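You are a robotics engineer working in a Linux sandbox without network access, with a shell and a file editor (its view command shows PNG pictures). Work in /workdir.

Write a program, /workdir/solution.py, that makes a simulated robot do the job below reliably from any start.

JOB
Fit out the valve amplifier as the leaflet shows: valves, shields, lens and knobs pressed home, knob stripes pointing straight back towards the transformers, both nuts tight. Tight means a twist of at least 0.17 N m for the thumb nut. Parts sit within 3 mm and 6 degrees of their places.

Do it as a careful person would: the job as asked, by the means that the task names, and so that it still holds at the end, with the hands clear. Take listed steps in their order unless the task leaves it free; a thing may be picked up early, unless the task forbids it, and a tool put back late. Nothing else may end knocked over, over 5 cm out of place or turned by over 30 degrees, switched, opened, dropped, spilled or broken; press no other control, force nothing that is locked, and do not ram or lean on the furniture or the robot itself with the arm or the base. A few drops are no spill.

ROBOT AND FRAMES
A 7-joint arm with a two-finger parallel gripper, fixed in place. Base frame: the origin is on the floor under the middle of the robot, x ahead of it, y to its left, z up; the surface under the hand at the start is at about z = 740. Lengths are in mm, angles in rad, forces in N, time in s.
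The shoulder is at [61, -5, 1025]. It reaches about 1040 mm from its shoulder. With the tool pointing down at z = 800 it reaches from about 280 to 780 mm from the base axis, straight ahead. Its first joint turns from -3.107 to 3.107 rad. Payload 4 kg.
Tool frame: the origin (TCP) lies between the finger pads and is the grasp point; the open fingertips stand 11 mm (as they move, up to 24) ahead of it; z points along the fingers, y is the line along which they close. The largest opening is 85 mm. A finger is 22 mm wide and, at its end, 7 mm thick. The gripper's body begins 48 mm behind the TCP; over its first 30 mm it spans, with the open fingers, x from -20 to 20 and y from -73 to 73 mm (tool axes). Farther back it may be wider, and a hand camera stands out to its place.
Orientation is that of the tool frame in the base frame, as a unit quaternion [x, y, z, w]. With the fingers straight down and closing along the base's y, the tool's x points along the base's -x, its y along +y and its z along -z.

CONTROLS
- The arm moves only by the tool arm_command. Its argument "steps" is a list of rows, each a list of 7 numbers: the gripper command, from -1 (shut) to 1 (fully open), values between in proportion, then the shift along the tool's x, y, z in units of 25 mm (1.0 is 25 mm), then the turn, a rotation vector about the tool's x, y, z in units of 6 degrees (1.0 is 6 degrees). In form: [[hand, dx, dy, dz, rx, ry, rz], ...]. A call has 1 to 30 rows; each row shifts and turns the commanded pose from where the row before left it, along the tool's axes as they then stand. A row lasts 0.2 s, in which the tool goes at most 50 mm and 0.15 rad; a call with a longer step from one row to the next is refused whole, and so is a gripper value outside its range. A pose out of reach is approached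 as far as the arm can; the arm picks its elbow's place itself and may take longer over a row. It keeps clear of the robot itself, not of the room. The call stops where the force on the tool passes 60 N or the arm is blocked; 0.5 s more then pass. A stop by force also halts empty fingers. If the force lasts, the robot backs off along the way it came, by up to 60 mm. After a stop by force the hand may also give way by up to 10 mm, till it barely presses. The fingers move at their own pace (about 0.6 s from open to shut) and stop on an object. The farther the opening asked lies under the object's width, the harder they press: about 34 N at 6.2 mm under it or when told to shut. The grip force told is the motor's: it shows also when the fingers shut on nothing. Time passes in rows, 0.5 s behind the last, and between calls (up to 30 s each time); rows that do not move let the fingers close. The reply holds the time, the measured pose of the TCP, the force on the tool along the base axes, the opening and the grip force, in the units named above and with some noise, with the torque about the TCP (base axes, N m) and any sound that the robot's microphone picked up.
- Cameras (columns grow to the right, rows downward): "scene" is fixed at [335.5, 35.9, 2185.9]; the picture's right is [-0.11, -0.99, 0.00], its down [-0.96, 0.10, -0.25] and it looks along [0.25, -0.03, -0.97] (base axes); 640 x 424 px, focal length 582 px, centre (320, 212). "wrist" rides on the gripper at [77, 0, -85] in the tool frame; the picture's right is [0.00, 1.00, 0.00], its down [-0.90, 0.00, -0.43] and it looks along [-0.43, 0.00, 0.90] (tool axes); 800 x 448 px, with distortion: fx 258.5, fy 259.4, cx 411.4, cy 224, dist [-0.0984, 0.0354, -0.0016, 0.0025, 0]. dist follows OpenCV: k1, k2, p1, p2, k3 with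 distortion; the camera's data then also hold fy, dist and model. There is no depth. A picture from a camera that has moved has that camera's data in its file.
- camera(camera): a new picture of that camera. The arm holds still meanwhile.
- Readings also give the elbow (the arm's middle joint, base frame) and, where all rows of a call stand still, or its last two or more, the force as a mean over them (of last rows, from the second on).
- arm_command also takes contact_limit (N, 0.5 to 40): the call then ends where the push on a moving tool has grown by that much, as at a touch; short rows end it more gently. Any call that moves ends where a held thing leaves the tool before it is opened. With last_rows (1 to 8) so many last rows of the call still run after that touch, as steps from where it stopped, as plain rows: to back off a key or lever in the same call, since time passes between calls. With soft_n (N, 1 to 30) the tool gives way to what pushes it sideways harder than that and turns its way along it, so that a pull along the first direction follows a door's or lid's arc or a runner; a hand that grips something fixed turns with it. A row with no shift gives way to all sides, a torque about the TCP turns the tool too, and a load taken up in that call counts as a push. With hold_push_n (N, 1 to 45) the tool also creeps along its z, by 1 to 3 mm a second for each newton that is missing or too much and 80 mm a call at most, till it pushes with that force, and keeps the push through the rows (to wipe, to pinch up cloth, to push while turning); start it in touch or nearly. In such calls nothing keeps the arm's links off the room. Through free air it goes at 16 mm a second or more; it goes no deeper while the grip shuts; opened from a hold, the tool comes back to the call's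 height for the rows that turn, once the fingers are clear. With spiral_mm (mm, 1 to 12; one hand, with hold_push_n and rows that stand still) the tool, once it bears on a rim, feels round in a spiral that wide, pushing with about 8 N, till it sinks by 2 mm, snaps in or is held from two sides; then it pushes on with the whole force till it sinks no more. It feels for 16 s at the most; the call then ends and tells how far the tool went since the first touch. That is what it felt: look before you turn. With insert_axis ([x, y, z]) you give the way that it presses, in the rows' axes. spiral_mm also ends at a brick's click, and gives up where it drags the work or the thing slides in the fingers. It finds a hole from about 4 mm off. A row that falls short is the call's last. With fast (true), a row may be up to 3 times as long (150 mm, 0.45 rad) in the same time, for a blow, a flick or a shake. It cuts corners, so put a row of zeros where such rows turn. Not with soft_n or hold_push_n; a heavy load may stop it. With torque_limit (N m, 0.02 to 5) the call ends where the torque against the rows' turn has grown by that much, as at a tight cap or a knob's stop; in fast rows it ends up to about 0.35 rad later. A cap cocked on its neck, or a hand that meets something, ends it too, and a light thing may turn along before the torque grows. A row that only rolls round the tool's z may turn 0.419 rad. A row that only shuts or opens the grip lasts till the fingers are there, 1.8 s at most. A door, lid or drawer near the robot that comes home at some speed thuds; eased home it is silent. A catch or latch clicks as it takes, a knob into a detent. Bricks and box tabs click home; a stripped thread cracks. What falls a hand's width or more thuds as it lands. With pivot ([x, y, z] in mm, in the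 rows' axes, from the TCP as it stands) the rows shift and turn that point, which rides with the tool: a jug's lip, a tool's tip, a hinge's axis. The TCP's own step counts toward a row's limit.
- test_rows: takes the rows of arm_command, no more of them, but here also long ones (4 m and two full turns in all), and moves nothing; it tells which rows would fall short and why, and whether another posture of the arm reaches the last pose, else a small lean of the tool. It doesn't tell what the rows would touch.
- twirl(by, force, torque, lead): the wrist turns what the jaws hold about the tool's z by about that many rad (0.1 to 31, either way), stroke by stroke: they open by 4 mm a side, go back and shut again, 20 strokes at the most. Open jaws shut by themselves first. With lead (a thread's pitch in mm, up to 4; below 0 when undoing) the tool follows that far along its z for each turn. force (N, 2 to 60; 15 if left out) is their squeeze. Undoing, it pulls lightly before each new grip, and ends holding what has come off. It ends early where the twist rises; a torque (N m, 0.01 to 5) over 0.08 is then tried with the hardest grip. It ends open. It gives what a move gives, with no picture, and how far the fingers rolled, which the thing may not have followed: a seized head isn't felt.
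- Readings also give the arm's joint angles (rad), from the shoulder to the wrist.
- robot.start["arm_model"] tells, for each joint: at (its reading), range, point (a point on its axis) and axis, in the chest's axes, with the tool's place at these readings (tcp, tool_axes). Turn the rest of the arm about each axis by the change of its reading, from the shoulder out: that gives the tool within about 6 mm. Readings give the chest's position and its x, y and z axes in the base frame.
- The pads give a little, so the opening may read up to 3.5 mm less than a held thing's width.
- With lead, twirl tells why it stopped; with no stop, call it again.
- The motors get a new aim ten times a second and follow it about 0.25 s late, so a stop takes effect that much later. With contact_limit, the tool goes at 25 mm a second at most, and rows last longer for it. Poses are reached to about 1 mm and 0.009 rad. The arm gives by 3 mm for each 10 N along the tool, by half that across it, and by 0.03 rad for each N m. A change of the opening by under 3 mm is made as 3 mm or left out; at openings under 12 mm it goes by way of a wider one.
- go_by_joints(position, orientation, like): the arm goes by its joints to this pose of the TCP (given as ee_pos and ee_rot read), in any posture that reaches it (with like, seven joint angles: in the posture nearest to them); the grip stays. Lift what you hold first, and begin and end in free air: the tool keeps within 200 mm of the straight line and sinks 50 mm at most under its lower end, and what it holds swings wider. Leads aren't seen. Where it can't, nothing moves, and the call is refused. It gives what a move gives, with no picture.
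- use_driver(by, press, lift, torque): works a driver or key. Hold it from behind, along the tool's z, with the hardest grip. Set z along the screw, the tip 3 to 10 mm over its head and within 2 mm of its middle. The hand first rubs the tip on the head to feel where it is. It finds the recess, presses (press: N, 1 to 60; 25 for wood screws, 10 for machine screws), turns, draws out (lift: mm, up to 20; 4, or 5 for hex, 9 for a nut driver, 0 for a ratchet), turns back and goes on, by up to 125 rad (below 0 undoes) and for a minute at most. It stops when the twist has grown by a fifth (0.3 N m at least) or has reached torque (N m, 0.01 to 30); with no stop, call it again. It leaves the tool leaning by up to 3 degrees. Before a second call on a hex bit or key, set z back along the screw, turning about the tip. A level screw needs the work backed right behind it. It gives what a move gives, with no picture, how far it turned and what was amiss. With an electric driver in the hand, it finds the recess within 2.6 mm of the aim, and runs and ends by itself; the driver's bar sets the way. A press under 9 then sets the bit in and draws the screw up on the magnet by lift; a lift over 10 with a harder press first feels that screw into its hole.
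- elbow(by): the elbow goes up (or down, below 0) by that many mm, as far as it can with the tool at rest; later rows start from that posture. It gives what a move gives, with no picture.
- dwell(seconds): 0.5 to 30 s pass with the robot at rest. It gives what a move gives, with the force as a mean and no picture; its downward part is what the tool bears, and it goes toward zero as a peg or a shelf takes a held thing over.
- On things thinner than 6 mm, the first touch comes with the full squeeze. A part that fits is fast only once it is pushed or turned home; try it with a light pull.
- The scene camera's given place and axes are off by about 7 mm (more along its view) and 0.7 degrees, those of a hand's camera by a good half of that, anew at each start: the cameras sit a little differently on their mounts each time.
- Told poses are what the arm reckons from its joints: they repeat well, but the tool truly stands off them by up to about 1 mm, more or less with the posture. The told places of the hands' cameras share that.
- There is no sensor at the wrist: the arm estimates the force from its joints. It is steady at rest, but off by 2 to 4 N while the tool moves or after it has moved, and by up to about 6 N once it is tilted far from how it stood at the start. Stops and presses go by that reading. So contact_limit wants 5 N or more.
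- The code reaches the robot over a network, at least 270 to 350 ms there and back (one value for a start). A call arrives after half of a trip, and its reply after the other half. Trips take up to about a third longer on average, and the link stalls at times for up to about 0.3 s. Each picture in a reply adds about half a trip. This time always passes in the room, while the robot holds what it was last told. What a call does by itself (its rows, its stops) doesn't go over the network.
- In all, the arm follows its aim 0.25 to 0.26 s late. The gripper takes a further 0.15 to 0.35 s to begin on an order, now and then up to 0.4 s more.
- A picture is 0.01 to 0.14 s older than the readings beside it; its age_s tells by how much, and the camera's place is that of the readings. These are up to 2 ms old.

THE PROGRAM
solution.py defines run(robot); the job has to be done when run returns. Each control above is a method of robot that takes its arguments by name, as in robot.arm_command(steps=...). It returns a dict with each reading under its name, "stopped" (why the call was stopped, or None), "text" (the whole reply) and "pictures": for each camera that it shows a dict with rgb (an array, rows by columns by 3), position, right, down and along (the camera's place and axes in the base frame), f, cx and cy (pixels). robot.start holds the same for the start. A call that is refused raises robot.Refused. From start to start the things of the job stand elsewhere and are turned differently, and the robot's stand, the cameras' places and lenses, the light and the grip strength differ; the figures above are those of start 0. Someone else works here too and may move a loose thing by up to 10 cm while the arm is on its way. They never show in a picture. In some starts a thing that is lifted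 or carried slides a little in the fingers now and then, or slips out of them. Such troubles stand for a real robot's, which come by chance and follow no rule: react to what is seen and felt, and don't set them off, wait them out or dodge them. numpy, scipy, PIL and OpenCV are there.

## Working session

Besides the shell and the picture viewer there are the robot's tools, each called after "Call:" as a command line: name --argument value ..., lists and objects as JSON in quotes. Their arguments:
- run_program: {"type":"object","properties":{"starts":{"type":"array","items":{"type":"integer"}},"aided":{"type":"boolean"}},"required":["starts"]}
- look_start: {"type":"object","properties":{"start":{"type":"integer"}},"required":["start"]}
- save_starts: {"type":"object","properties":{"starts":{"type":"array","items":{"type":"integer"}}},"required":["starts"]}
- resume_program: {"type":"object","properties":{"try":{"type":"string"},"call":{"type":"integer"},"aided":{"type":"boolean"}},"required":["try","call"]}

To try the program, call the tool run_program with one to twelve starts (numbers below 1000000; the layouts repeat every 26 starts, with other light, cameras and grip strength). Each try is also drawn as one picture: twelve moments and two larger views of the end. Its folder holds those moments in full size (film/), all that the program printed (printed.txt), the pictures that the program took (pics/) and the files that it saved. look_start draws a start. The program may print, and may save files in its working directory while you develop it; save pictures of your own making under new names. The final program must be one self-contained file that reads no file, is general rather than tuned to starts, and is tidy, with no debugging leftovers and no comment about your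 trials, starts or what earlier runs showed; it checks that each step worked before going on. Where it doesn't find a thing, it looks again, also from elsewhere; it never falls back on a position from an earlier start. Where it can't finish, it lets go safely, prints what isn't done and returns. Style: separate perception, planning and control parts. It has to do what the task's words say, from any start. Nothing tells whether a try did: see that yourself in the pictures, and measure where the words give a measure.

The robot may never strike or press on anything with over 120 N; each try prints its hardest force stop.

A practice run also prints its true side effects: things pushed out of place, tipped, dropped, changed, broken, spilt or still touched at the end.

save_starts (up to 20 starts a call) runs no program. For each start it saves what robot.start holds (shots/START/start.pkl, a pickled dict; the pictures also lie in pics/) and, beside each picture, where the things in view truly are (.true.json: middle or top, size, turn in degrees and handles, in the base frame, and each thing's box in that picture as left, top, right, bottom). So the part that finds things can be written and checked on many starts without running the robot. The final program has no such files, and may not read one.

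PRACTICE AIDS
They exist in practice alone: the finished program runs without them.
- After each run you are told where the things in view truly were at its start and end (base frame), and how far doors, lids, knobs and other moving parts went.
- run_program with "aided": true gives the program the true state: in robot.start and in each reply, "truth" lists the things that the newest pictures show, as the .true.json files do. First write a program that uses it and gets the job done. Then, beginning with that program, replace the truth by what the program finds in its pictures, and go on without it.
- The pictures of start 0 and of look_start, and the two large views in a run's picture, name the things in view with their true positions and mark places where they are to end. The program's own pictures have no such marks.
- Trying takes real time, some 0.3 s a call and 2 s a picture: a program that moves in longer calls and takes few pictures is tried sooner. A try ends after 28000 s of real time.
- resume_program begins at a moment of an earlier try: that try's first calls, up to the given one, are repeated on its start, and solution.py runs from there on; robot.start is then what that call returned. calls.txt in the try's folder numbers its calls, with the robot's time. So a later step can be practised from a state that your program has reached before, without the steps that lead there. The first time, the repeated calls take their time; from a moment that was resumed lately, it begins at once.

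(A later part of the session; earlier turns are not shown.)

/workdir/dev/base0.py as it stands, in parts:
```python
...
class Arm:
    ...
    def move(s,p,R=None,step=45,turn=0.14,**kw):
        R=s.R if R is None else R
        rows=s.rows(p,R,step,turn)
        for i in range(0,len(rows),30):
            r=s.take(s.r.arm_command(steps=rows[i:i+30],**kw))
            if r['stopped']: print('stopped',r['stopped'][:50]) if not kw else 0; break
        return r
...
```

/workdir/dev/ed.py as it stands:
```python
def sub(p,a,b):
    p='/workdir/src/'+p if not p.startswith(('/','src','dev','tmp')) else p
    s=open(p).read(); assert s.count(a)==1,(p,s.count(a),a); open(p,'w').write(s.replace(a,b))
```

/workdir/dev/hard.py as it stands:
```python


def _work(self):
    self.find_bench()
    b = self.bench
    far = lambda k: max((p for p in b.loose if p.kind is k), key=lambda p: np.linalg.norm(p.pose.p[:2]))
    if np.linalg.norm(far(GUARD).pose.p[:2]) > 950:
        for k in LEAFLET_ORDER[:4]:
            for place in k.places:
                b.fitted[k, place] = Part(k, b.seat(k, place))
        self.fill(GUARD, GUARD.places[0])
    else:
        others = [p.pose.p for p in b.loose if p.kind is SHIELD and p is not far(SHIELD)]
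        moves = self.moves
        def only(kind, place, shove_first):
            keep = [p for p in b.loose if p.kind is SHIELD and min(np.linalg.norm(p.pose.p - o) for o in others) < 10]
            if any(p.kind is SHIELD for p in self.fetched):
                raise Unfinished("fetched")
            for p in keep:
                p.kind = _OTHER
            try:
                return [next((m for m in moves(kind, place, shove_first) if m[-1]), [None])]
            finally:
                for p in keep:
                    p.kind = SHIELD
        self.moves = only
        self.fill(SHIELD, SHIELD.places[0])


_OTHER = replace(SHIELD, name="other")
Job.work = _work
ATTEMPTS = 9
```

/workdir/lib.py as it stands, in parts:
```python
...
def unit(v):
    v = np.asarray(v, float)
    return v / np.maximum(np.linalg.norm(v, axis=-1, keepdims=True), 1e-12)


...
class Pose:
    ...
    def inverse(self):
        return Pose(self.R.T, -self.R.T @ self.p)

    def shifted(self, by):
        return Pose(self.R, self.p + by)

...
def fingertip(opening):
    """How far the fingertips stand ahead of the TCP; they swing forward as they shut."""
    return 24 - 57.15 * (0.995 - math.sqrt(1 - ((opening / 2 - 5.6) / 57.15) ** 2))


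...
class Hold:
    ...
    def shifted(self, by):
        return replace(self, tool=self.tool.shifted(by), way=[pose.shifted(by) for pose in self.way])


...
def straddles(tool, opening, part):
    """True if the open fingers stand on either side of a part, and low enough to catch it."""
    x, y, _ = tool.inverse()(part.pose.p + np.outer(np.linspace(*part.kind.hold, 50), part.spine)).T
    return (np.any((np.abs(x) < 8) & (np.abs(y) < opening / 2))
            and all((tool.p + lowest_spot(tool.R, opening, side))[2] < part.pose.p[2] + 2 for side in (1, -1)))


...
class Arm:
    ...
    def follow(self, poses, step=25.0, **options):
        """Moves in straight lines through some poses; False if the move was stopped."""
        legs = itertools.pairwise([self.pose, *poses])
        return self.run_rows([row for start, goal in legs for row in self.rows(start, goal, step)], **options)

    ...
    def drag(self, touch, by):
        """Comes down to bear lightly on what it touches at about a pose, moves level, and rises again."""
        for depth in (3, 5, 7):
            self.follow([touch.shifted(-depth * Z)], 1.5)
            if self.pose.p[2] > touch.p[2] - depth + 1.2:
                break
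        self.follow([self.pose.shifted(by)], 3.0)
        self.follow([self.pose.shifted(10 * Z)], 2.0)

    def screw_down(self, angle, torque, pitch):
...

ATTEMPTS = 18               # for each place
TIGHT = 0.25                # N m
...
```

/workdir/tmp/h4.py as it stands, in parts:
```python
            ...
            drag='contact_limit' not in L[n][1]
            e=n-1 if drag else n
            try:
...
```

```bash
cd /workdir && ls dev; cat dev/wrap.py; cat dev/build.sh; cat dev/half2.py; diff <(sed -n '/^def run(robot)/,$p' runs/035_start21/solution.py) /dev/null | head -70
```

```text
ampcheck.py
arm7.py
base0.py
brief.sh
build.sh
cam0.py
clean.py
data.py
deck.py
drops.py
e1.py
e10.py
e11.py
e12.py
e13.py
e14.py
e15.py
e2.py
e3.py
e4.py
e5.py
e6.py
e7.py
e8.py
e9.py
ed.py
exp.sh
half2.py
hard.py
held.py
kin0.py
knobs.py
logs.py
m1.py
m2.py
m3.py
m4.py
mont.py
rec.py
rec2.py
tips.py
tips2.py
wrap.py
x0.py
x1.py


# ---- development wrapper: logs every call so that a try can be replayed ----
import pickle as _pickle, time as _time


class _Logged:
    def __init__(self, robot):
        self._robot, self.Refused, self.start = robot, robot.Refused, robot.start
        self._file = open("log.pkl", "wb")
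        self._n = 0
        self._save("start", {}, robot.start)

    def _save(self, name, args, reply):
        if isinstance(reply, dict) and reply.get("pictures"):
            reply = dict(reply, pictures={c: dict(p, rgb=None) for c, p in reply["pictures"].items()})
        _pickle.dump((self._n, name, args, reply), self._file)
        self._file.flush()

    def __getattr__(self, name):
        def call(**args):
            self._n += 1
            try:
                reply = getattr(self._robot, name)(**args)
            except self.Refused as refusal:
                self._save(name, args, str(refusal))
                raise
            self._save(name, args, reply)
            if isinstance(reply, dict) and reply.get("time_s", 0) > globals().get("DEV_LIMIT", 4200):
                raise SystemExit("dev time limit")
            return reply
        return call


_plain_run = run


def run(robot):
    try:
        _plain_run(_Logged(robot))
    except SystemExit as e:
        print(e)
    import resource
    open("say.txt", "a").write("peak MB %d\n" % (resource.getrusage(resource.RUSAGE_SELF).ru_maxrss / 1024))


import builtins as _b, traceback as _tb
_LOG = [None]


def _say(self, *words):
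    with open("say.txt", "a") as f:
        _b.print(getattr(self.arm.robot, "_n", 0), *words, file=f)


if "Job" in globals():
    Job.say = _say
    Arm.say = lambda self, *w: _say(type("J", (), {"arm": self})(), *w)
#!/bin/bash
# build.sh OUT [extra files]
cd /workdir; out=$1; shift; cat src/a*.py src/b*.py src/c*.py src/d*.py $(ls src/e*.py 2>/dev/null) "$@" > $out


_fill = Job.fill
def _skip(self, kind, place):
    if kind in (OUTPUT, RECTIFIER, SMALL, SHIELD):
        self.bench.fitted[kind, place] = Part(kind, self.bench.seat(kind, place))
    else:
        try: _fill(self, kind, place)
        except Unfinished as e:
            print("Not done:", e)
            if self.load: raise
Job.fill = _skip
ATTEMPTS = 4
1,101d0
< def run(robot):
<     job = Job(robot)
<     for step in (job.work, job.let_go):
<         try:
<             step()
<         except (Unfinished, robot.Refused) as reason:
<             print("Stopped:", reason)
<     if job.to_do:
<         print("Not fitted:", ", ".join(kind.name for kind in job.to_do))
<     else:
<         print("All parts are fitted and both nuts are tight.")
< 
< 
< def _work(self):
<     self.find_bench()
<     b = self.bench
<     far = lambda k: max((p for p in b.loose if p.kind is k), key=lambda p: np.linalg.norm(p.pose.p[:2]))
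<     if np.linalg.norm(far(GUARD).pose.p[:2]) > 950:
<         for k in LEAFLET_ORDER[:4]:
<             for place in k.places:
<                 b.fitted[k, place] = Part(k, b.seat(k, place))
<         self.fill(GUARD, GUARD.places[0])
<     else:
<         others = [p.pose.p for p in b.loose if p.kind is SHIELD and p is not far(SHIELD)]
<         moves = self.moves
<         def only(kind, place, shove_first):
<             keep = [p for p in b.loose if p.kind is SHIELD and min(np.linalg.norm(p.pose.p - o) for o in others) < 10]
<             if any(p.kind is SHIELD for p in self.fetched):
<                 raise Unfinished("fetched")
<             for p in keep:
<                 p.kind = _OTHER
<             try:
<                 return [next((m for m in moves(kind, place, shove_first) if m[-1]), [None])]
<             finally:
<                 for p in keep:
<                     p.kind = SHIELD
<         self.moves = only
<         self.fill(SHIELD, SHIELD.places[0])
< 
< 
< _OTHER = replace(SHIELD, name="other")
< Job.work = _work
< ATTEMPTS = 9
< 
< 
< # ---- development wrapper: logs every call so that a try can be replayed ----
< import pickle as _pickle, time as _time
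< 
< 
< class _Logged:
<     def __init__(self, robot):
<         self._robot, self.Refused, self.start = robot, robot.Refused, robot.start
<         self._file = open("log.pkl", "wb")
<         self._n = 0
<         self._save("start", {}, robot.start)
< 
<     def _save(self, name, args, reply):
<         if isinstance(reply, dict) and reply.get("pictures"):
<             reply = dict(reply, pictures={c: dict(p, rgb=None) for c, p in reply["pictures"].items()})
<         _pickle.dump((self._n, name, args, reply), self._file)
<         self._file.flush()
< 
<     def __getattr__(self, name):
<         def call(**args):
<             self._n += 1
<             try:
<                 reply = getattr(self._robot, name)(**args)
<             except self.Refused as refusal:
<                 self._save(name, args, str(refusal))
```

```bash
cd /workdir && export OMP_NUM_THREADS=1 && cp -r src tmp/src_052 && cat dev/ed.py && cat > tmp/ed1.py <<'E'
import sys; sys.path.insert(0,"/workdir")
from dev.ed import sub
sub('src/c2_plan.py','''    """True if the open fingers stand on either side of a part, and low enough to catch it."""
    x, y, _ = tool.inverse()(part.pose.p + np.outer(np.linspace(*part.kind.hold, 50), part.spine)).T
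    return (np.any((np.abs(x) < 8) & (np.abs(y) < opening / 2))
''','''    """True if the open fingers stand on either side of a part, well within its ends and low enough to catch it."""
    kind, ahead = part.kind, unit(np.cross(Z, tool.R[:, 1]))
    x, y, _ = tool.inverse()(part.pose.p + np.outer(np.linspace(*kind.hold, 50), part.spine)).T
    off_middle = abs((tool((fingertip(kind.width) - 5) * Z) - part.pose.p) @ ahead)
    return (np.any((np.abs(x) < 8) & (np.abs(y) < opening / 2))
            and (not kind.long or off_middle < 0.8 * (kind.core + kind.radius) * abs(part.spine @ ahead))
''')
sub('src/d_control.py','''        """Comes down to bear lightly on what it touches at about a pose, moves level, and rises again."""''',
'''        """Comes down to bear lightly on what it touches at about a pose, moves level, and lifts off on the move."""''')
sub('src/d_control.py','''        self.follow([self.pose.shifted(by)], 3.0)
        self.follow([self.pose.shifted(10 * Z)], 2.0)
''','''        self.follow([self.pose.shifted(0.72 * by), self.pose.shifted(by + 9 * Z)], 3.0)
''')
sub('src/e_job.py','ATTEMPTS = 18 ','ATTEMPTS = 30 ')
E
python tmp/ed1.py && dev/build.sh lib.py && cat tmp/dry.sh && cat dev/hard.py | head -5 && (time bash tmp/dry.sh > tmp/dry_053.txt 2>&1); diff tmp/dry_after.txt tmp/dry_053.txt
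```

```text
def sub(p,a,b):
    p='/workdir/src/'+p if not p.startswith(('/','src','dev','tmp')) else p
    s=open(p).read(); assert s.count(a)==1,(p,s.count(a),a); open(p,'w').write(s.replace(a,b))
cd /workdir; dev/build.sh lib.py && export OMP_NUM_THREADS=1 OPENBLAS_NUM_THREADS=1 && (timeout 570 python tmp/p1.py 0 1 2 3 4 5 6 7 8 9 10 11 12 > tmp/o1.txt 2>&1 & timeout 570 python tmp/p1.py 13 14 15 16 17 18 19 20 21 22 23 24 25 > tmp/o2.txt 2>&1; wait; cat tmp/o1.txt tmp/o2.txt)


def _work(self):
    self.find_bench()
    b = self.bench
1c1
< 0 22s ou . f.>. | re 7 | sm . 8 S85>. | va . f.>. w36/0_.>. | va . | th . . | kn . . . . | la f.>f7>.
---
> 0 23s ou . f.>. | re 7 | sm . 8 S85>. | va . f.>. w36/0_.>. | va . | th . . | kn . . . . | la f.>f7>.
3c3
< 2 17s ou . w23/0_.>. | re f.>. | sm . 8 . | va . 7 f.>. | va . | th . . | kn . . . . | la f.>f8>.
---
> 2 16s ou . w23/0_.>. | re f.>. | sm . 8 . | va . 7 f.>. | va . | th . . | kn . . . . | la f.>f8>.
6c6
< 5 10s ou . f.>. | re . | sm . 7 . | va . f.>. 7 | va . | th . . | kn . 7 . . | la f.>f8>.
---
> 5 11s ou . f.>. | re . | sm . 7 . | va . f.>. 7 | va . | th . . | kn . 7 . . | la f.>f8>.
8c8
< 7 10s ou . . | re 7 | sm . 8 f.>. | va . f.>. 7 | va . | th . . | kn . . . . | la .
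---
> 7 9s ou . . | re 7 | sm . 8 f.>. | va . f.>. 7 | va . | th . . | kn . . . . | la .
10c10
< 9 32s ou f.>. f.>. | re 7 | sm . f.>. f.>. | va . f.>. T15>T15>w44/0_10>. | va . | th . . | kn . . . . | la .
---
> 9 35s ou f.>. f.>. | re 7 | sm . f.>. f.>. | va . f.>. T15>T15>S74>f.>. | va . | th . . | kn . . . . | la .
12,13c12,13
< 11 13s ou 7 7 | re . | sm f.>. f.>. f.>. | va 7 f.>. . | va . | th . . | kn . . f.>. . | la f.>f8>.
< 12 25s ou . . | re f.>7 | sm . f.>. S80>. | va . f.>. w36/0_.>. | va . | th . . | kn . . . . | la f.>f8>.
---
> 11 14s ou 7 7 | re . | sm f.>. f.>. f.>. | va 7 f.>. . | va . | th . . | kn . . f.>. . | la f.>f8>.
> 12 28s ou . . | re f.>7 | sm . f.>. S80>. | va . f.>. w36/0_.>. | va . | th . . | kn . . . . | la f.>f8>.
17c17
< 16 20s ou . 7 | re 7 | sm f.>. . w36/0_.>. | va . 8 . | va S55>w36/0_8>. | th . . | kn . 7 . f.>. | la f.>f8>.
---
> 16 19s ou . 7 | re 7 | sm f.>. . w36/0_.>. | va . 8 . | va S55>w36/0_8>. | th . . | kn . 7 . f.>. | la f.>f8>.
19c19
< 18 17s ou . f.>8 | re 7 | sm f.>. 7 . | va f.>. f.>. w36/0_.!>. | va . | th . . | kn . . . . | la f.>f8>.
---
> 18 18s ou . f.>8 | re 7 | sm f.>. 7 . | va f.>. f.>. w36/0_.!>. | va . | th . . | kn . . . . | la f.>f8>.
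22,26c22,26
< 21 28s ou 8 f.>. | re f.>7 | sm f.>. f.>. . | va . . T9>T15>w11/10_9>. | va . | th . . | kn . . . . | la f.>f8>.
< 22 15s ou . S76>f.>. | re 7 | sm 7 f.>. f.>. | va . . . | va . | th . . | kn . . . . | la f.>f8>.
< 23 30s ou f.>. T15>f.>. | re 7 | sm . f7>. T15>f.>. | va . w35/0_.>. f.>. | va . | th . . | kn . . . . | la f.>f8>.
< 24 28s ou 8 . | re . | sm S25>f.>7 S59>f.>8 S114>f.>. | va 7 . . | va . | th . . | kn . . . . | la f.>f8>.
< 25 25s ou . 7 | re . | sm . T15>. T10>S45>7 | va f.>. . f.>. | va . | th . . | kn . . . . | la f.>f8>.
---
> 21 28s ou 8 f.>. | re f.>7 | sm f.>. f.>. . | va . . T9>T15>w11/10_9!>. | va . | th . . | kn . . . . | la f.>f8>.
> 22 16s ou . S76>f.>. | re 7 | sm 7 f.>. f.>. | va . . . | va . | th . . | kn . . . . | la f.>f8>.
> 23 31s ou f.>. T15>f.>. | re 7 | sm . f7>. T15>f.>. | va . w35/0_.>. f.>. | va . | th . . | kn . . . . | la f.>f8>.
> 24 31s ou 8 . | re . | sm S25>f.>7 S59>f.>8 S114>f.>. | va 7 . . | va . | th . . | kn . . . . | la f.>f8>.
> 25 29s ou . 7 | re . | sm . T15>. T10>S45>7 | va f.>. . f.>. | va . | th . . | kn . . . . | la f.>f8>.
real	4m10.615s
user	7m38.854s
sys	0m6.546s
```

```bash
cd /workdir && cat tmp/p1.py; sed -i 's/^ATTEMPTS = 9/ATTEMPTS = 14/' dev/hard.py; dev/build.sh solution.py dev/hard.py dev/wrap.py
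```

```text
import sys,time; sys.path.insert(0,'.')
from dev.data import *
def dry(s,verbose=False,kinds=LEAFLET_ORDER):
    b,st=load_bench(s); job=Job(type('R',(),{'start':st})); job.bench=b; pl=job.planner; kin=pl.kin; q=np.array(st['joint angles']); out=[]; t0=time.time(); inv=b.riser.inverse()
    for kind in LEAFLET_ORDER:
        o=[]
        for place in sorted(kind.places,key=lambda p:-np.linalg.norm(b.amp([*p,0])-kin.shoulder)):
            tag=''
            if kind not in kinds:
                b.loose.remove(next(p for p in b.loose if p.kind is kind)); b.fitted[kind,place]=Part(kind,b.seat(kind,place)); continue
            for attempt in range(8):
                job.arm.joints=q
                action,*args=next((m for m in job.moves(kind,place,False) if m[-1]),[None])
                if not action:
                    c=next(p for p in b.loose if p.kind is kind); tag+='NONE'+str(c.pose.p.round()[:2]); b.loose.remove(c); b.fitted[kind,place]=Part(kind,b.seat(kind,place)); break
                part,pr=args[0],args[-1]
                if action.__name__=='shove':
                    run=pr.end.tool.p-pr.start.tool.p; n=np.linalg.norm(run); d=run*((0.7 if abs(unit(run)@part.spine)>.9 else .45) if pr.on_top else (n-12)/n)
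                    tag+=f"{'T' if pr.on_top else 'S'}{np.linalg.norm(d):.0f}>"; tip=pr.start.tool([0,0,24]); a=(tip-part.pose.p)@part.spine
                    if verbose: print('shove',kind.name,inv(part.pose.p).round(),'run',(inv.R@run).round(),pr.on_top,'tip',inv(tip).round(),(inv.R@pr.start.tool.axis).round(2),round(pr.start.cost,1),pr.start.opening,round(math.degrees(angle_between(d,part.spine))))
                    if kind is GUARD and abs(a)>25 and abs(unit(d)@part.spine)<.1:
                        piv=part.pose.p-np.sign(a)*70*part.spine; part.pose=part.pose.turned(Z*math.atan(np.cross(np.sign(a)*part.spine,d)[2]/(70+abs(a))),piv); part.pose=part.pose.at_height(752)
                    else: part.pose=part.pose.shifted(d)
                    continue
                done=action.__name__=='install'
                if not done: job.fetched.add(part)
                g,r,load=pr.grip,pr.release,pr.load; room=b.room(without=[part])
                q1=kin.posture(g.way[-1],g.posture,5.)[0]; q2=kin.posture(r.way[-1],r.posture,5.)[0]
                R1=pl.route(q,q1,room,85,None); R2=pl.route(q1,q2,room,kind.width,load)
                if verbose:
                    t=part.pose.inverse()@g.tool
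                    print(kind.name,place,done,inv(part.pose.p).round(),'slant',round(math.degrees(angle_between(t.axis,-Z))),'roll',round(math.degrees(math.asin(g.tool.R[2,1]))),'load',load.pose.p.round(1),'open',g.opening-kind.width,r.opening-kind.width,'grip z',(inv.R@g.tool.axis).round(2),round(g.cost,1),round(r.cost,1))
                q=q2; skew=math.degrees(angle_between(Part(kind,g.tool@load.pose).spine,part.spine)); off=np.linalg.norm((g.tool@load.pose).p-part.pose.p)
                tag+=('' if done else 'f' if skew<2 and off<2 else 'w%d/%d_'%(skew,off))+(f'{pr.cost:.0f}' if pr.cost>6.5 else '.')+''.join('!' if R is None else '' for R in (R1,R2))
                part.pose=r.tool@load.pose
                if done: b.loose.remove(part); b.fitted[kind,place]=part; break
                part.pose=come_to_rest(part,b.supports()); tag+='>'
            o.append(tag)
        if o: out.append(kind.name[:2]+' '+' '.join(o))
    print(s,f'{time.time()-t0:.0f}s',' | '.join(out),flush=True)
if __name__=='__main__':
    ks=[k for k in LEAFLET_ORDER if any(a[1:] in k.name for a in sys.argv[1:] if a[0]=='+')] or LEAFLET_ORDER
    for s in sys.argv[1:]:
        if s[0]!='+': dry(int(s.strip('v')),'v' in s,ks)
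```

Call:
run_program --starts '[9,35,61,87,21,47,73,99]' --aided true

```text
start 9: the program ran to its end; ended at 365 s after 148 calls; force stops 0; side effects: none; picture: runs/053_start9/film.png
truly, at the start (base frame, mm): valve amplifier middle [675.0, -10.0, 821.0], turned -90.0 degrees; valve guard middle [734.0, -377.0, 757.0], turned -113.0 degrees; small valve middle [583.0, 430.0, 750.0], turned 101.0 degrees; small valve middle [499.0, 120.0, 750.0], turned 140.0 degrees; small valve middle [479.0, -53.0, 750.0], turned -178.0 degrees; output valve middle [843.0, 338.0, 755.0], turned 86.0 degrees; output valve middle [714.0, 200.0, 755.0], turned 36.0 degrees; rectifier valve middle [440.0, 42.0, 758.0], turned 84.0 degrees; valve shield middle [424.0, 177.0, 754.0], turned 51.0 degrees; valve shield middle [882.0, 247.0, 754.0], turned -133.0 degrees; valve shield middle [788.0, 404.0, 754.0], turned -21.0 degrees; amplifier knob middle [524.0, -224.0, 748.0], turned -81.0 degrees; amplifier knob middle [518.0, -306.0, 748.0], turned -171.0 degrees; amplifier knob middle [529.0, -348.0, 748.0], turned -97.0 degrees; amplifier knob middle [625.0, -448.0, 748.0], turned 40.0 degrees; lamp lens middle [559.0, -422.0, 748.0], turned 176.0 degrees
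truly, at the end (base frame, mm): valve amplifier middle [675.0, -10.0, 821.0], turned -90.0 degrees; valve guard middle [734.0, -377.0, 757.0], turned -113.0 degrees; small valve middle [499.0, 120.0, 750.0], turned 140.0 degrees; small valve middle [479.0, -53.0, 750.0], turned -178.0 degrees; output valve middle [843.0, 338.0, 755.0], turned 86.0 degrees; output valve middle [714.0, 200.0, 755.0], turned 36.0 degrees; rectifier valve middle [440.0, 42.0, 758.0], turned 84.0 degrees; valve shield middle [424.0, 177.0, 754.0], turned 51.0 degrees; valve shield middle [633.0, 65.0, 819.0], turned -67.0 degrees; valve shield middle [788.0, 404.0, 754.0], turned -21.0 degrees; amplifier knob middle [524.0, -224.0, 748.0], turned -81.0 degrees; amplifier knob middle [518.0, -306.0, 748.0], turned -171.0 degrees; amplifier knob middle [529.0, -348.0, 748.0], turned -97.0 degrees; amplifier knob middle [625.0, -448.0, 748.0], turned 40.0 degrees; lamp lens middle [559.0, -422.0, 748.0], turned 176.0 degrees; thumb nut middle [476.0, -104.0, 747.0], turned 94.0 degrees
Not fitted: output valve, output valve, rectifier valve, small valve, small valve, small valve, valve shield, valve shield, valve shield, valve guard, thumb nut, thumb nut, knob, knob, knob, knob, lamp lens

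start 35: the program ran to its end; ended at 306 s after 119 calls; force stops 0; side effects: none; picture: runs/053_start35/film.png
truly, at the start (base frame, mm): valve amplifier middle [675.0, -10.0, 821.0], turned -90.0 degrees; valve guard middle [734.0, -376.0, 757.0], turned -113.0 degrees; small valve middle [583.0, 430.0, 750.0], turned 101.0 degrees; small valve middle [499.0, 120.0, 750.0], turned 140.0 degrees; small valve middle [479.0, -53.0, 750.0], turned -178.0 degrees; output valve middle [843.0, 338.0, 755.0], turned 86.0 degrees; output valve middle [713.0, 201.0, 755.0], turned 36.0 degrees; rectifier valve middle [440.0, 42.0, 758.0], turned 84.0 degrees; valve shield middle [424.0, 178.0, 754.0], turned 51.0 degrees; valve shield middle [882.0, 248.0, 754.0], turned -133.0 degrees; valve shield middle [788.0, 404.0, 754.0], turned -21.0 degrees; amplifier knob middle [524.0, -224.0, 748.0], turned -81.0 degrees; amplifier knob middle [518.0, -306.0, 748.0], turned -171.0 degrees; amplifier knob middle [529.0, -348.0, 748.0], turned -97.0 degrees; amplifier knob middle [626.0, -448.0, 748.0], turned 40.0 degrees; lamp lens middle [559.0, -422.0, 748.0], turned 177.0 degrees
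truly, at the end (base frame, mm): valve amplifier middle [675.0, -10.0, 821.0], turned -90.0 degrees; valve guard middle [734.0, -376.0, 757.0], turned -113.0 degrees; small valve middle [583.0, 430.0, 750.0], turned 101.0 degrees; small valve middle [499.0, 120.0, 750.0], turned 140.0 degrees; small valve middle [479.0, -53.0, 750.0], turned -178.0 degrees; output valve middle [843.0, 338.0, 755.0], turned 86.0 degrees; output valve middle [713.0, 201.0, 755.0], turned 36.0 degrees; rectifier valve middle [440.0, 42.0, 758.0], turned 84.0 degrees; valve shield middle [424.0, 178.0, 754.0], turned 51.0 degrees; valve shield middle [413.0, 317.0, 754.0], turned 41.0 degrees; valve shield middle [788.0, 404.0, 754.0], turned -21.0 degrees; amplifier knob middle [524.0, -224.0, 748.0], turned -81.0 degrees; amplifier knob middle [518.0, -306.0, 748.0], turned -171.0 degrees; amplifier knob middle [529.0, -348.0, 748.0], turned -97.0 degrees; amplifier knob middle [626.0, -448.0, 748.0], turned 40.0 degrees; lamp lens middle [559.0, -422.0, 748.0], turned 177.0 degrees
Stopped: fetched
Not fitted: output valve, output valve, rectifier valve, small valve, small valve, small valve, valve shield, valve shield, valve shield, valve guard, thumb nut, thumb nut, knob, knob, knob, knob, lamp lens

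start 61: the program ran to its end; ended at 497 s after 194 calls; force stops 0; side effects: none; picture: runs/053_start61/film.png
truly, at the start (base frame, mm): valve amplifier middle [675.0, -10.0, 821.0], turned -90.0 degrees; valve guard middle [734.0, -376.0, 757.0], turned -113.0 degrees; small valve middle [583.0, 430.0, 750.0], turned 101.0 degrees; small valve middle [499.0, 120.0, 750.0], turned 140.0 degrees; small valve middle [479.0, -53.0, 750.0], turned -178.0 degrees; output valve middle [843.0, 338.0, 755.0], turned 86.0 degrees; output valve middle [713.0, 201.0, 755.0], turned 36.0 degrees; rectifier valve middle [440.0, 42.0, 758.0], turned 84.0 degrees; valve shield middle [424.0, 178.0, 754.0], turned 51.0 degrees; valve shield middle [882.0, 248.0, 754.0], turned -133.0 degrees; valve shield middle [788.0, 404.0, 754.0], turned -21.0 degrees; amplifier knob middle [524.0, -224.0, 748.0], turned -81.0 degrees; amplifier knob middle [518.0, -306.0, 748.0], turned -171.0 degrees; amplifier knob middle [529.0, -348.0, 748.0], turned -97.0 degrees; amplifier knob middle [626.0, -448.0, 748.0], turned 40.0 degrees; lamp lens middle [559.0, -422.0, 748.0], turned 177.0 degrees
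truly, at the end (base frame, mm): valve amplifier middle [675.0, -10.0, 821.0], turned -90.0 degrees; valve guard middle [734.0, -376.0, 757.0], turned -113.0 degrees; small valve middle [499.0, 120.0, 750.0], turned 140.0 degrees; small valve middle [479.0, -53.0, 750.0], turned -178.0 degrees; output valve middle [843.0, 338.0, 755.0], turned 86.0 degrees; output valve middle [713.0, 201.0, 755.0], turned 36.0 degrees; rectifier valve middle [440.0, 42.0, 758.0], turned 84.0 degrees; valve shield middle [424.0, 178.0, 754.0], turned 51.0 degrees; valve shield middle [417.0, 321.0, 754.0], turned 42.0 degrees; valve shield middle [788.0, 404.0, 754.0], turned -21.0 degrees; amplifier knob middle [626.0, -448.0, 748.0], turned 40.0 degrees; lamp lens middle [559.0, -422.0, 748.0], turned 177.0 degrees; thumb nut middle [626.0, -263.0, 747.0], turned 58.0 degrees; short diffuser block middle [590.0, 555.0, 763.0], turned -93.0 degrees; medium diffuser block middle [585.0, 650.0, 775.0], turned 93.0 degrees; tall diffuser block middle [685.0, 550.0, 788.0], turned 2.0 degrees
Stopped: fetched
Not fitted: output valve, output valve, rectifier valve, small valve, small valve, small valve, valve shield, valve shield, valve shield, valve guard, thumb nut, thumb nut, knob, knob, knob, knob, lamp lens

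start 87: the program ran to its end; ended at 499 s after 189 calls; force stops 0; side effects: none; picture: runs/053_start87/film.png
truly, at the start (base frame, mm): valve amplifier middle [675.0, -10.0, 821.0], turned -90.0 degrees; valve guard middle [734.0, -376.0, 757.0], turned -113.0 degrees; small valve middle [583.0, 430.0, 750.0], turned 101.0 degrees; small valve middle [499.0, 120.0, 750.0], turned 140.0 degrees; small valve middle [479.0, -53.0, 750.0], turned -178.0 degrees; output valve middle [843.0, 338.0, 755.0], turned 86.0 degrees; output valve middle [713.0, 201.0, 755.0], turned 36.0 degrees; rectifier valve middle [440.0, 42.0, 758.0], turned 84.0 degrees; valve shield middle [424.0, 178.0, 754.0], turned 51.0 degrees; valve shield middle [882.0, 248.0, 754.0], turned -133.0 degrees; valve shield middle [788.0, 404.0, 754.0], turned -21.0 degrees; amplifier knob middle [524.0, -224.0, 748.0], turned -81.0 degrees; amplifier knob middle [518.0, -306.0, 748.0], turned -171.0 degrees; amplifier knob middle [529.0, -348.0, 748.0], turned -97.0 degrees; amplifier knob middle [626.0, -448.0, 748.0], turned 40.0 degrees; lamp lens middle [559.0, -422.0, 748.0], turned 177.0 degrees
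truly, at the end (base frame, mm): valve amplifier middle [675.0, -10.0, 821.0], turned -90.0 degrees; valve guard middle [734.0, -376.0, 757.0], turned -113.0 degrees; small valve middle [583.0, 430.0, 750.0], turned 101.0 degrees; small valve middle [499.0, 120.0, 750.0], turned 140.0 degrees; small valve middle [479.0, -53.0, 750.0], turned -178.0 degrees; output valve middle [843.0, 338.0, 755.0], turned 86.0 degrees; output valve middle [713.0, 201.0, 755.0], turned 36.0 degrees; rectifier valve middle [440.0, 42.0, 758.0], turned 84.0 degrees; valve shield middle [424.0, 178.0, 754.0], turned 51.0 degrees; valve shield middle [414.0, 319.0, 754.0], turned 42.0 degrees; valve shield middle [788.0, 404.0, 754.0], turned -21.0 degrees; amplifier knob middle [524.0, -224.0, 748.0], turned -81.0 degrees; amplifier knob middle [518.0, -306.0, 748.0], turned -171.0 degrees; amplifier knob middle [529.0, -348.0, 748.0], turned -97.0 degrees; amplifier knob middle [626.0, -448.0, 748.0], turned 40.0 degrees; lamp lens middle [559.0, -422.0, 748.0], turned 177.0 degrees
Stopped: fetched
Not fitted: output valve, output valve, rectifier valve, small valve, small valve, small valve, valve shield, valve shield, valve shield, valve guard, thumb nut, thumb nut, knob, knob, knob, knob, lamp lens

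start 21: the program ran to its end; ended at 744 s after 280 calls; force stops 0; side effects: none; picture: runs/053_start21/film.png
truly, at the start (base frame, mm): valve amplifier middle [725.0, -10.0, 821.0], turned -90.0 degrees; valve guard middle [783.0, -322.0, 757.0], turned -88.0 degrees; small valve middle [568.0, 276.0, 750.0], turned 116.0 degrees; small valve middle [663.0, 440.0, 750.0], turned -9.0 degrees; small valve middle [562.0, 107.0, 750.0], turned 43.0 degrees; output valve middle [574.0, 408.0, 755.0], turned 109.0 degrees; output valve middle [490.0, -16.0, 755.0], turned -89.0 degrees; rectifier valve middle [762.0, 333.0, 758.0], turned 137.0 degrees; valve shield middle [534.0, 189.0, 754.0], turned -153.0 degrees; valve shield middle [974.0, 239.0, 754.0], turned -26.0 degrees; valve shield middle [910.0, 344.0, 754.0], turned -147.0 degrees; amplifier knob middle [531.0, -159.0, 748.0], turned 97.0 degrees; amplifier knob middle [520.0, -221.0, 748.0], turned -104.0 degrees; amplifier knob middle [690.0, -203.0, 748.0], turned -69.0 degrees; amplifier knob middle [557.0, -271.0, 748.0], turned -25.0 degrees; lamp lens middle [561.0, -367.0, 748.0], turned 173.0 degrees
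truly, at the end (base frame, mm): valve amplifier middle [725.0, -10.0, 821.0], turned -90.0 degrees; valve guard middle [783.0, -322.0, 757.0], turned -88.0 degrees; small valve middle [568.0, 276.0, 750.0], turned 116.0 degrees; small valve middle [663.0, 440.0, 750.0], turned -9.0 degrees; small valve middle [562.0, 107.0, 750.0], turned 43.0 degrees; output valve middle [490.0, -16.0, 755.0], turned -89.0 degrees; rectifier valve middle [762.0, 333.0, 758.0], turned 137.0 degrees; valve shield middle [534.0, 189.0, 754.0], turned -153.0 degrees; valve shield middle [981.0, 255.0, 754.0], turned 64.0 degrees; valve shield middle [910.0, 344.0, 754.0], turned -147.0 degrees; amplifier knob middle [531.0, -159.0, 748.0], turned 97.0 degrees; amplifier knob middle [520.0, -221.0, 748.0], turned -104.0 degrees; amplifier knob middle [690.0, -203.0, 748.0], turned -69.0 degrees; amplifier knob middle [557.0, -271.0, 748.0], turned -25.0 degrees; lamp lens middle [561.0, -367.0, 748.0], turned 173.0 degrees; thumb nut middle [578.0, -84.0, 747.0], turned 115.0 degrees
Stopped: a valve shield could not be found or fitted
Not fitted: output valve, output valve, rectifier valve, small valve, small valve, small valve, valve shield, valve shield, valve shield, valve guard, thumb nut, thumb nut, knob, knob, knob, knob, lamp lens

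start 47: the program ran to its end; ended at 591 s after 217 calls; force stops 0; side effects: none; picture: runs/053_start47/film.png
truly, at the start (base frame, mm): valve amplifier middle [725.0, -10.0, 821.0], turned -90.0 degrees; valve guard middle [783.0, -322.0, 757.0], turned -88.0 degrees; small valve middle [568.0, 276.0, 750.0], turned 116.0 degrees; small valve middle [663.0, 440.0, 750.0], turned -9.0 degrees; small valve middle [562.0, 107.0, 750.0], turned 43.0 degrees; output valve middle [574.0, 408.0, 755.0], turned 109.0 degrees; output valve middle [490.0, -16.0, 755.0], turned -89.0 degrees; rectifier valve middle [762.0, 333.0, 758.0], turned 137.0 degrees; valve shield middle [534.0, 189.0, 754.0], turned -153.0 degrees; valve shield middle [974.0, 239.0, 754.0], turned -26.0 degrees; valve shield middle [910.0, 344.0, 754.0], turned -147.0 degrees; amplifier knob middle [531.0, -159.0, 748.0], turned 97.0 degrees; amplifier knob middle [520.0, -221.0, 748.0], turned -104.0 degrees; amplifier knob middle [690.0, -203.0, 748.0], turned -69.0 degrees; amplifier knob middle [557.0, -271.0, 748.0], turned -25.0 degrees; lamp lens middle [561.0, -367.0, 748.0], turned 173.0 degrees
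truly, at the end (base frame, mm): valve amplifier middle [725.0, -10.0, 821.0], turned -90.0 degrees; valve guard middle [783.0, -322.0, 757.0], turned -88.0 degrees; small valve middle [568.0, 276.0, 750.0], turned 116.0 degrees; small valve middle [663.0, 440.0, 750.0], turned -9.0 degrees; small valve middle [562.0, 107.0, 750.0], turned 43.0 degrees; output valve middle [574.0, 408.0, 755.0], turned 109.0 degrees; output valve middle [490.0, -16.0, 755.0], turned -89.0 degrees; rectifier valve middle [762.0, 333.0, 758.0], turned 137.0 degrees; valve shield middle [534.0, 189.0, 754.0], turned -153.0 degrees; valve shield middle [433.0, 297.0, 754.0], turned 38.0 degrees; valve shield middle [910.0, 344.0, 754.0], turned -147.0 degrees; amplifier knob middle [531.0, -159.0, 748.0], turned 97.0 degrees; amplifier knob middle [520.0, -221.0, 748.0], turned -104.0 degrees; amplifier knob middle [690.0, -203.0, 748.0], turned -69.0 degrees; amplifier knob middle [557.0, -271.0, 748.0], turned -25.0 degrees; lamp lens middle [561.0, -367.0, 748.0], turned 173.0 degrees
Stopped: fetched
Not fitted: output valve, output valve, rectifier valve, small valve, small valve, small valve, valve shield, valve shield, valve shield, valve guard, thumb nut, thumb nut, knob, knob, knob, knob, lamp lens

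start 73: the program ran to its end; ended at 855 s after 326 calls; force stops 0; side effects: none; picture: runs/053_start73/film.png
truly, at the start (base frame, mm): valve amplifier middle [725.0, -10.0, 821.0], turned -90.0 degrees; valve guard middle [783.0, -322.0, 757.0], turned -88.0 degrees; small valve middle [568.0, 276.0, 750.0], turned 116.0 degrees; small valve middle [663.0, 440.0, 750.0], turned -9.0 degrees; small valve middle [562.0, 107.0, 750.0], turned 43.0 degrees; output valve middle [574.0, 408.0, 755.0], turned 109.0 degrees; output valve middle [490.0, -16.0, 755.0], turned -89.0 degrees; rectifier valve middle [762.0, 333.0, 758.0], turned 137.0 degrees; valve shield middle [534.0, 189.0, 754.0], turned -153.0 degrees; valve shield middle [974.0, 239.0, 754.0], turned -26.0 degrees; valve shield middle [910.0, 344.0, 754.0], turned -147.0 degrees; amplifier knob middle [531.0, -159.0, 748.0], turned 97.0 degrees; amplifier knob middle [520.0, -221.0, 748.0], turned -104.0 degrees; amplifier knob middle [690.0, -203.0, 748.0], turned -69.0 degrees; amplifier knob middle [557.0, -271.0, 748.0], turned -25.0 degrees; lamp lens middle [561.0, -367.0, 748.0], turned 173.0 degrees
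truly, at the end (base frame, mm): valve amplifier middle [725.0, -10.0, 821.0], turned -90.0 degrees; valve guard middle [783.0, -322.0, 757.0], turned -88.0 degrees; small valve middle [568.0, 276.0, 750.0], turned 116.0 degrees; small valve middle [663.0, 440.0, 750.0], turned -9.0 degrees; small valve middle [562.0, 107.0, 750.0], turned 43.0 degrees; output valve middle [574.0, 408.0, 755.0], turned 109.0 degrees; output valve middle [490.0, -16.0, 755.0], turned -89.0 degrees; rectifier valve middle [762.0, 333.0, 758.0], turned 137.0 degrees; valve shield middle [534.0, 189.0, 754.0], turned -153.0 degrees; valve shield middle [434.0, 299.0, 754.0], turned 38.0 degrees; valve shield middle [910.0, 344.0, 754.0], turned -147.0 degrees; amplifier knob middle [531.0, -159.0, 748.0], turned 97.0 degrees; amplifier knob middle [520.0, -221.0, 748.0], turned -104.0 degrees; amplifier knob middle [690.0, -203.0, 748.0], turned -69.0 degrees; amplifier knob middle [557.0, -271.0, 748.0], turned -25.0 degrees; lamp lens middle [561.0, -367.0, 748.0], turned 173.0 degrees
Stopped: fetched
Not fitted: output valve, output valve, rectifier valve, small valve, small valve, small valve, valve shield, valve shield, valve shield, valve guard, thumb nut, thumb nut, knob, knob, knob, knob, lamp lens

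start 99: the program ran to its end; ended at 737 s after 272 calls; force stops 0; side effects: none; picture: runs/053_start99/film.png
truly, at the start (base frame, mm): valve amplifier middle [725.0, -10.0, 821.0], turned -90.0 degrees; valve guard middle [783.0, -322.0, 757.0], turned -88.0 degrees; small valve middle [568.0, 276.0, 750.0], turned 116.0 degrees; small valve middle [663.0, 440.0, 750.0], turned -9.0 degrees; small valve middle [562.0, 107.0, 750.0], turned 43.0 degrees; output valve middle [574.0, 408.0, 755.0], turned 109.0 degrees; output valve middle [490.0, -16.0, 755.0], turned -89.0 degrees; rectifier valve middle [762.0, 333.0, 758.0], turned 137.0 degrees; valve shield middle [534.0, 189.0, 754.0], turned -153.0 degrees; valve shield middle [974.0, 239.0, 754.0], turned -26.0 degrees; valve shield middle [910.0, 344.0, 754.0], turned -147.0 degrees; amplifier knob middle [531.0, -159.0, 748.0], turned 97.0 degrees; amplifier knob middle [520.0, -221.0, 748.0], turned -104.0 degrees; amplifier knob middle [690.0, -203.0, 748.0], turned -69.0 degrees; amplifier knob middle [557.0, -271.0, 748.0], turned -25.0 degrees; lamp lens middle [561.0, -367.0, 748.0], turned 173.0 degrees
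truly, at the end (base frame, mm): valve amplifier middle [725.0, -10.0, 821.0], turned -90.0 degrees; valve guard middle [783.0, -322.0, 757.0], turned -88.0 degrees; small valve middle [568.0, 276.0, 750.0], turned 116.0 degrees; small valve middle [663.0, 440.0, 750.0], turned -9.0 degrees; small valve middle [562.0, 107.0, 750.0], turned 43.0 degrees; output valve middle [574.0, 408.0, 755.0], turned 109.0 degrees; output valve middle [490.0, -16.0, 755.0], turned -89.0 degrees; rectifier valve middle [762.0, 333.0, 758.0], turned 137.0 degrees; valve shield middle [534.0, 189.0, 754.0], turned -153.0 degrees; valve shield middle [438.0, 292.0, 754.0], turned 39.0 degrees; valve shield middle [910.0, 344.0, 754.0], turned -147.0 degrees; amplifier knob middle [531.0, -159.0, 748.0], turned 97.0 degrees; amplifier knob middle [520.0, -221.0, 748.0], turned -104.0 degrees; amplifier knob middle [690.0, -203.0, 748.0], turned -69.0 degrees; amplifier knob middle [557.0, -271.0, 748.0], turned -25.0 degrees; lamp lens middle [561.0, -367.0, 748.0], turned 173.0 degrees
Stopped: fetched
Not fitted: output valve, output valve, rectifier valve, small valve, small valve, small valve, valve shield, valve shield, valve shield, valve guard, thumb nut, thumb nut, knob, knob, knob, knob, lamp lens
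```

```bash
cd /workdir && export OMP_NUM_THREADS=1; for s in 9 35 61 87 21 47 73 99; do echo == $s; grep -v "seen\|shoved \|peak\|touch\|push\|press" runs/053_start$s/say.txt | sed 's/valve shield (-75, -42)//' | tr '\n' ';'; echo; done; sed -i 's/e=n-1 if drag else n/e=n/' tmp/h4.py; python tmp/h4.py 'runs/053*'
```

```text
== 9
40  shove [882. 248.] 0 0;60  shove [876. 254.] 0 0;81  shove [864. 265.] 0 0;102  shove [853. 275.] 0 0;121  fit [812. 290.] 0 5.4;130   gap -0.9 off [-0.3 -0.1  0.8];
== 35
40  shove [883. 249.] 0 0;59  shove [871. 260.] 0 0;80  shove [859. 272.] 0 0;101  fetch [847. 282.] 0 5.2;110   gap 0.0 off [-0.2  0.4 -0.1];115   laid [ 0.8  0.2 -0.6];
== 61
39  shove [880. 250.] 0 0;61  shove [873. 256.] 0 0;81  shove [873. 256.] 0 0;103  shove [862. 265.] 0 0;125  shove [851. 275.] 0 0;147  fetch [840. 285.] 0 5.1;156   gap -0.1 off [0.3 0.1 0.1];161   laid [0.6 0.7 0.7];164 valve shield search;
== 87
40  shove [881. 249.] 0 0;61  shove [881. 250.] 0 0;82  shove [868. 261.] 0 0;103  shove [857. 272.] 0 0;116  shove [857. 272.] 0 0;137  fetch [846. 282.] 0 6.1;141   plan lost;143 valve shield search;171  fetch [845. 282.] 0 6.0;180   gap -0.1 off [-0.3 -0.2  0.5];185   laid [ 0.6  0.4 -0.3];
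== 21
39  shove [973. 240.] 0 0;64  shove [972. 237.] 0 0;89  shove [980. 256.] 0 0;97   no route [ 0.5  1.2  0.1  0.5  1.   0.7 -1.3] [-0.1  0.7 -0.7  1.7  1.8  0.4 -1.5];97   no route [ 0.5  1.2  0.1  0.5  1.   0.7 -1.3] [ 0.1  0.7  0.1  1.7 -2.2  0.6  2. ];99  shove [980. 256.] 0 0;107   no route [ 0.5  1.2  0.1  0.5  1.   0.7 -1.3] [-0.1  0.7 -0.7  1.7  1.8  0.4 -1.5];107   no route [ 0.5  1.2  0.1  0.5  1.   0.7 -1.3] [ 0.1  0.7  0.1  1.7 -2.2  0.6  2. ];109  shove [980. 256.] 0 0;117   no route [ 0.5  1.2  0.1  0.5  1.   0.7 -1.3] [-0.1  0.7 -0.7  1.7  1.8  0.4 -1.5];117   no route [ 0.5  1.2  0.1  0.5  1.   0.7 -1.3] [ 0.1  0.7  0.1  1.7 -2.2  0.6  2. ];119  shove [980. 256.] 0 0;127   no route [ 0.5  1.2  0.1  0.5  1.   0.7 -1.3] [-0.1  0.7 -0.7  1.7  1.8  0.4 -1.5];127   no route [ 0.5  1.2  0.1  0.5  1.   0.7 -1.3] [ 0.1  0.7  0.1  1.7 -2.2  0.6  2. ];129 valve shield search;158  shove [980. 256.] 0 0;166   no route [ 0.5  1.2  0.1  0.5  1.   0.7 -1.3] [-0.1  0.7 -0.7  1.7  1.8  0.4 -1.5];166   no route [ 0.5  1.2  0.1  0.5  1.   0.7 -1.3] [ 0.1  0.7  0.1  1.7 -2.2  0.6  2. ];168  shove [980. 256.] 0 0;176   no route [ 0.5  1.2  0.1  0.5  1.1  0.7 -1.3] [-0.1  0.7 -0.7  1.7  1.8  0.4 -1.5];176   no route [ 0.5  1.2  0.1  0.5  1.1  0.7 -1.3] [ 0.1  0.7  0.1  1.7 -2.2  0.6  2. ];178  shove [980. 256.] 0 0;186   no route [ 0.5  1.2  0.1  0.5  1.   0.7 -1.3] [-0.1  0.7 -0.7  1.7  1.8  0.4 -1.5];186   no route [ 0.5  1.2  0.1  0.5  1.   0.7 -1.3] [ 0.1  0.7  0.1  1.7 -2.2  0.6  2. ];188  shove [980. 256.] 0 0;196   no route [ 0.5  1.2  0.1  0.5  1.1  0.7 -1.3] [-0.1  0.7 -0.7  1.7  1.8  0.4 -1.5];204  shove [980. 256.] 0 0;212   no route [ 0.5  1.2  0.1  0.5  1.   0.7 -1.3] [-0.1  0.7 -0.7  1.7  1.8  0.4 -1.5];212   no route [ 0.5  1.2  0.1  0.5  1.   0.7 -1.3] [ 0.1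  0.7  0.1  1.7 -2.2  0.6  2. ];214  shove [980. 256.] 0 0;222   no route [ 0.5  1.2  0.1  0.5  1.   0.7 -1.3] [-0.1  0.7 -0.7  1.7  1.8  0.4 -1.5];222   no route [ 0.5  1.2  0.1  0.5  1.   0.7 -1.3] [ 0.1  0.7  0.1  1.7 -2.2  0.6  2. ];224 valve shield search;253  shove [979. 256.] 0 0;261   no route [ 0.5  1.2  0.1  0.5  1.1  0.7 -1.3] [-0.1  0.7 -0.7  1.7  1.8  0.4 -1.5];269  shove [980. 256.] 0 0;277   no route [ 0.5  1.2  0.1  0.5  1.   0.7 -1.4] [-0.1  0.7 -0.7  1.7  1.8  0.4 -1.5];277   no route [ 0.5  1.2  0.1  0.5  1.   0.7 -1.4] [ 0.1  0.7  0.1  1.7 -2.2  0.6  2. ];
== 47
1   refused [-2.4 -0.7 -1.4  1.6 -0.7  1.7 -2.1] [-1.4 -0.4 -0.7  1.8 -0.4  1.2 -1. ];41  shove [972. 239.] 0 0;66  shove [976. 248.] 0 0;91  shove [984. 265.] 0 0;116  shove [978. 264.] 0 0;138  fetch [974. 266.] 0 8.7;143   plan lost;145  shove [974. 266.] 0 0;169 valve shield search;198  fetch [969. 268.] 0 8.8;207   gap 0.0 off [ 0.6 -0.3 -0.3];213   laid [-0.4 -0.  -0.9];
== 73
39  shove [974. 241.] 0 0;64  shove [980. 250.] 0 0;89  shove [986. 265.] 0 0;114  fetch [979. 268.] 0 8.7;119   plan lost;121  shove [978. 268.] 0 0;145  fetch [977. 269.] 0 10.1;150   plan lost;152 valve shield search;182  shove [976. 269.] 0 0;202  shove [977. 269.] 0 0;210   no route [ 0.5  1.2  0.1  0.5  1.   0.6 -1.3] [-0.1  0.7 -0.7  1.7  1.8  0.4 -1.5];210   no route [ 0.5  1.2  0.1  0.5  1.   0.6 -1.3] [ 0.1  0.7  0.1  1.7 -2.2  0.6  2. ];212  shove [978. 269.] 0 0;220   no route [ 0.5  1.2  0.1  0.5  1.   0.6 -1.3] [-0.1  0.7 -0.7  1.7  1.8  0.4 -1.6];220   no route [ 0.5  1.2  0.1  0.5  1.   0.6 -1.3] [ 0.1  0.7  0.1  1.7 -2.2  0.6  2. ];222  shove [977. 269.] 0 0;230   no route [ 0.5  1.2  0.1  0.5  1.   0.6 -1.3] [-0.1  0.7 -0.7  1.7  1.8  0.4 -1.6];230   no route [ 0.5  1.2  0.1  0.5  1.   0.6 -1.3] [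 0.1  0.7  0.1  1.7 -2.2  0.6  2. ];232  shove [977. 269.] 0 0;255  shove [975. 269.] 0 0;278 valve shield search;307  fetch [970. 271.] 0 10.2;316   gap -0.1 off [-0.2  0.1  0.9];322   laid [-0.1  0.9  0.4];
== 99
39  shove [972. 238.] 0 0;64  shove [983. 259.] 0 0;86  fetch [976. 266.] 0 8.6;91   plan lost;93  shove [976. 266.] 0 0;117  fetch [972. 267.] 0 9.1;122   plan lost;124  shove [972. 268.] 0 0;150 valve shield search;179  fetch [979. 283.] 0 9.0;184   plan lost;186  shove [980. 283.] 0 0;212  fetch [980. 282.] 0 9.4;217   plan lost;219  shove [979. 282.] 0 0;245  fetch [980. 284.] 0 10.8;254   gap -0.9 off [ 0.3 -0.1 -0.5];260   laid [ 0.2 -0.3 -1.1];
053_start21 49 valve shield drag gap 40 lean 77 roll 0.98 fwd 0.13 axis 0.01 run 20 dz 5.9 moved -3 -4
053_start21 74 valve shield drag gap 40 lean 77 roll 0.97 fwd 0.12 axis 1.0 run 21 dz 7.1 moved 22 22
053_start35 49 valve shield drag gap 0 lean 45 roll 0.71 fwd -0.87 axis 0.01 run 33 dz 7.6 moved 17 17
053_start35 70 valve shield drag gap 0 lean 45 roll 0.71 fwd -0.95 axis 1.0 run 33 dz 5.4 moved 16 16
053_start35 91 valve shield drag gap 0 lean 30 roll 0.5 fwd -0.78 axis 1.0 run 33 dz 5.5 moved 14 14
053_start47 51 valve shield drag gap 40 lean 77 roll 0.97 fwd 0.12 axis 0.02 run 20 dz 6.6 moved 11 11
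053_start47 76 valve shield drag gap 80 lean 60 roll -0.0 fwd 0.47 axis 1.0 run 31 dz 7.7 moved 18 18
053_start47 101 valve shield drag gap 80 lean 68 roll 0.0 fwd -0.87 axis 0.0 run 34 dz 7.6 moved 5 5
053_start47 125 valve shield drag gap 80 lean 68 roll -0.0 fwd -0.88 axis 0.02 run 34 dz 7.2 moved 4 4
053_start47 156 valve shield drag gap 40 lean 68 roll 0.0 fwd -0.95 axis 0.01 run 33 dz 6.8 moved 6 6
053_start61 51 valve shield drag gap 0 lean 45 roll 0.71 fwd -0.84 axis 0.01 run 34 dz 6.6 moved 11 11
053_start61 71 valve shield drag gap 0 lean 45 roll 0.71 fwd -0.94 axis 1.0 run 33 dz 9.2 moved 0 0
053_start61 93 valve shield drag gap 0 lean 45 roll 0.71 fwd -0.95 axis 1.0 run 34 dz 5.5 moved 14 14
053_start61 115 valve shield drag gap 0 lean 30 roll 0.5 fwd -0.77 axis 1.0 run 33 dz 5.8 moved 14 14
053_start61 137 valve shield drag gap 0 lean 30 roll 0.5 fwd -0.8 axis 1.0 run 33 dz 5.4 moved 14 14
053_start73 49 valve shield drag gap 40 lean 77 roll 0.97 fwd 0.16 axis 0.02 run 19 dz 5.6 moved 9 9
053_start73 74 valve shield drag gap 80 lean 68 roll -0.0 fwd 0.44 axis 1.0 run 33 dz 6.5 moved 17 17
053_start73 99 valve shield drag gap 80 lean 68 roll 0.0 fwd -0.89 axis 0.05 run 32 dz 5.1 moved 8 8
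053_start73 132 valve shield drag gap 40 lean 68 roll -0.0 fwd -0.96 axis 0.01 run 33 dz 7.3 moved 2 2
053_start73 242 valve shield drag gap 40 lean 68 roll -0.0 fwd -0.97 axis 0.04 run 33 dz 5.7 moved 2 2
053_start73 265 valve shield drag gap 40 lean 68 roll 0.0 fwd -0.96 axis 0.02 run 33 dz 6.4 moved 4 4
053_start87 51 valve shield drag gap 0 lean 45 roll 0.71 fwd -0.87 axis 0.01 run 33 dz 6.3 moved 1 1
053_start87 72 valve shield drag gap 0 lean 45 roll -0.71 fwd -0.93 axis 1.0 run 33 dz 7.8 moved 17 17
053_start87 93 valve shield drag gap 0 lean 30 roll 0.5 fwd -0.77 axis 1.0 run 33 dz 6.9 moved 14 14
053_start87 127 valve shield drag gap 0 lean 30 roll 0.5 fwd -0.77 axis 1.0 run 33 dz 5.9 moved 15 15
053_start9 50 valve shield drag gap 0 lean 45 roll 0.7 fwd -0.85 axis 0.01 run 33 dz 7.8 moved 10 10
053_start9 71 valve shield drag gap 0 lean 45 roll 0.71 fwd -0.95 axis 1.0 run 33 dz 6.8 moved 16 16
053_start9 92 valve shield drag gap 0 lean 30 roll 0.5 fwd -0.74 axis 1.0 run 33 dz 5.7 moved 15 15
053_start9 111 valve shield push gap 0 lean 46 roll -0.0 fwd -0.94 axis 0.68 run 76 dz 6.7 moved 39 39
053_start99 49 valve shield drag gap 40 lean 77 roll 0.97 fwd 0.12 axis 0.02 run 21 dz 6.4 moved 22 22
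053_start99 73 valve shield drag gap 80 lean 68 roll 0.0 fwd -0.91 axis 0.02 run 34 dz 7.0 moved 8 8
053_start99 104 valve shield drag gap 40 lean 68 roll 0.0 fwd -0.94 axis 0.05 run 33 dz 7.4 moved 4 4
053_start99 135 valve shield drag gap 80 lean 60 roll 0.0 fwd 0.57 axis 1.0 run 33 dz 6.3 moved 17 17
053_start99 197 valve shield drag gap 40 lean 60 roll 0.0 fwd 0.5 axis 1.0 run 33 dz 7.6 moved -1 -1
053_start99 230 valve shield drag gap 40 lean 60 roll 0.0 fwd 0.51 axis 1.0 run 32 dz 6.8 moved 2 2
```

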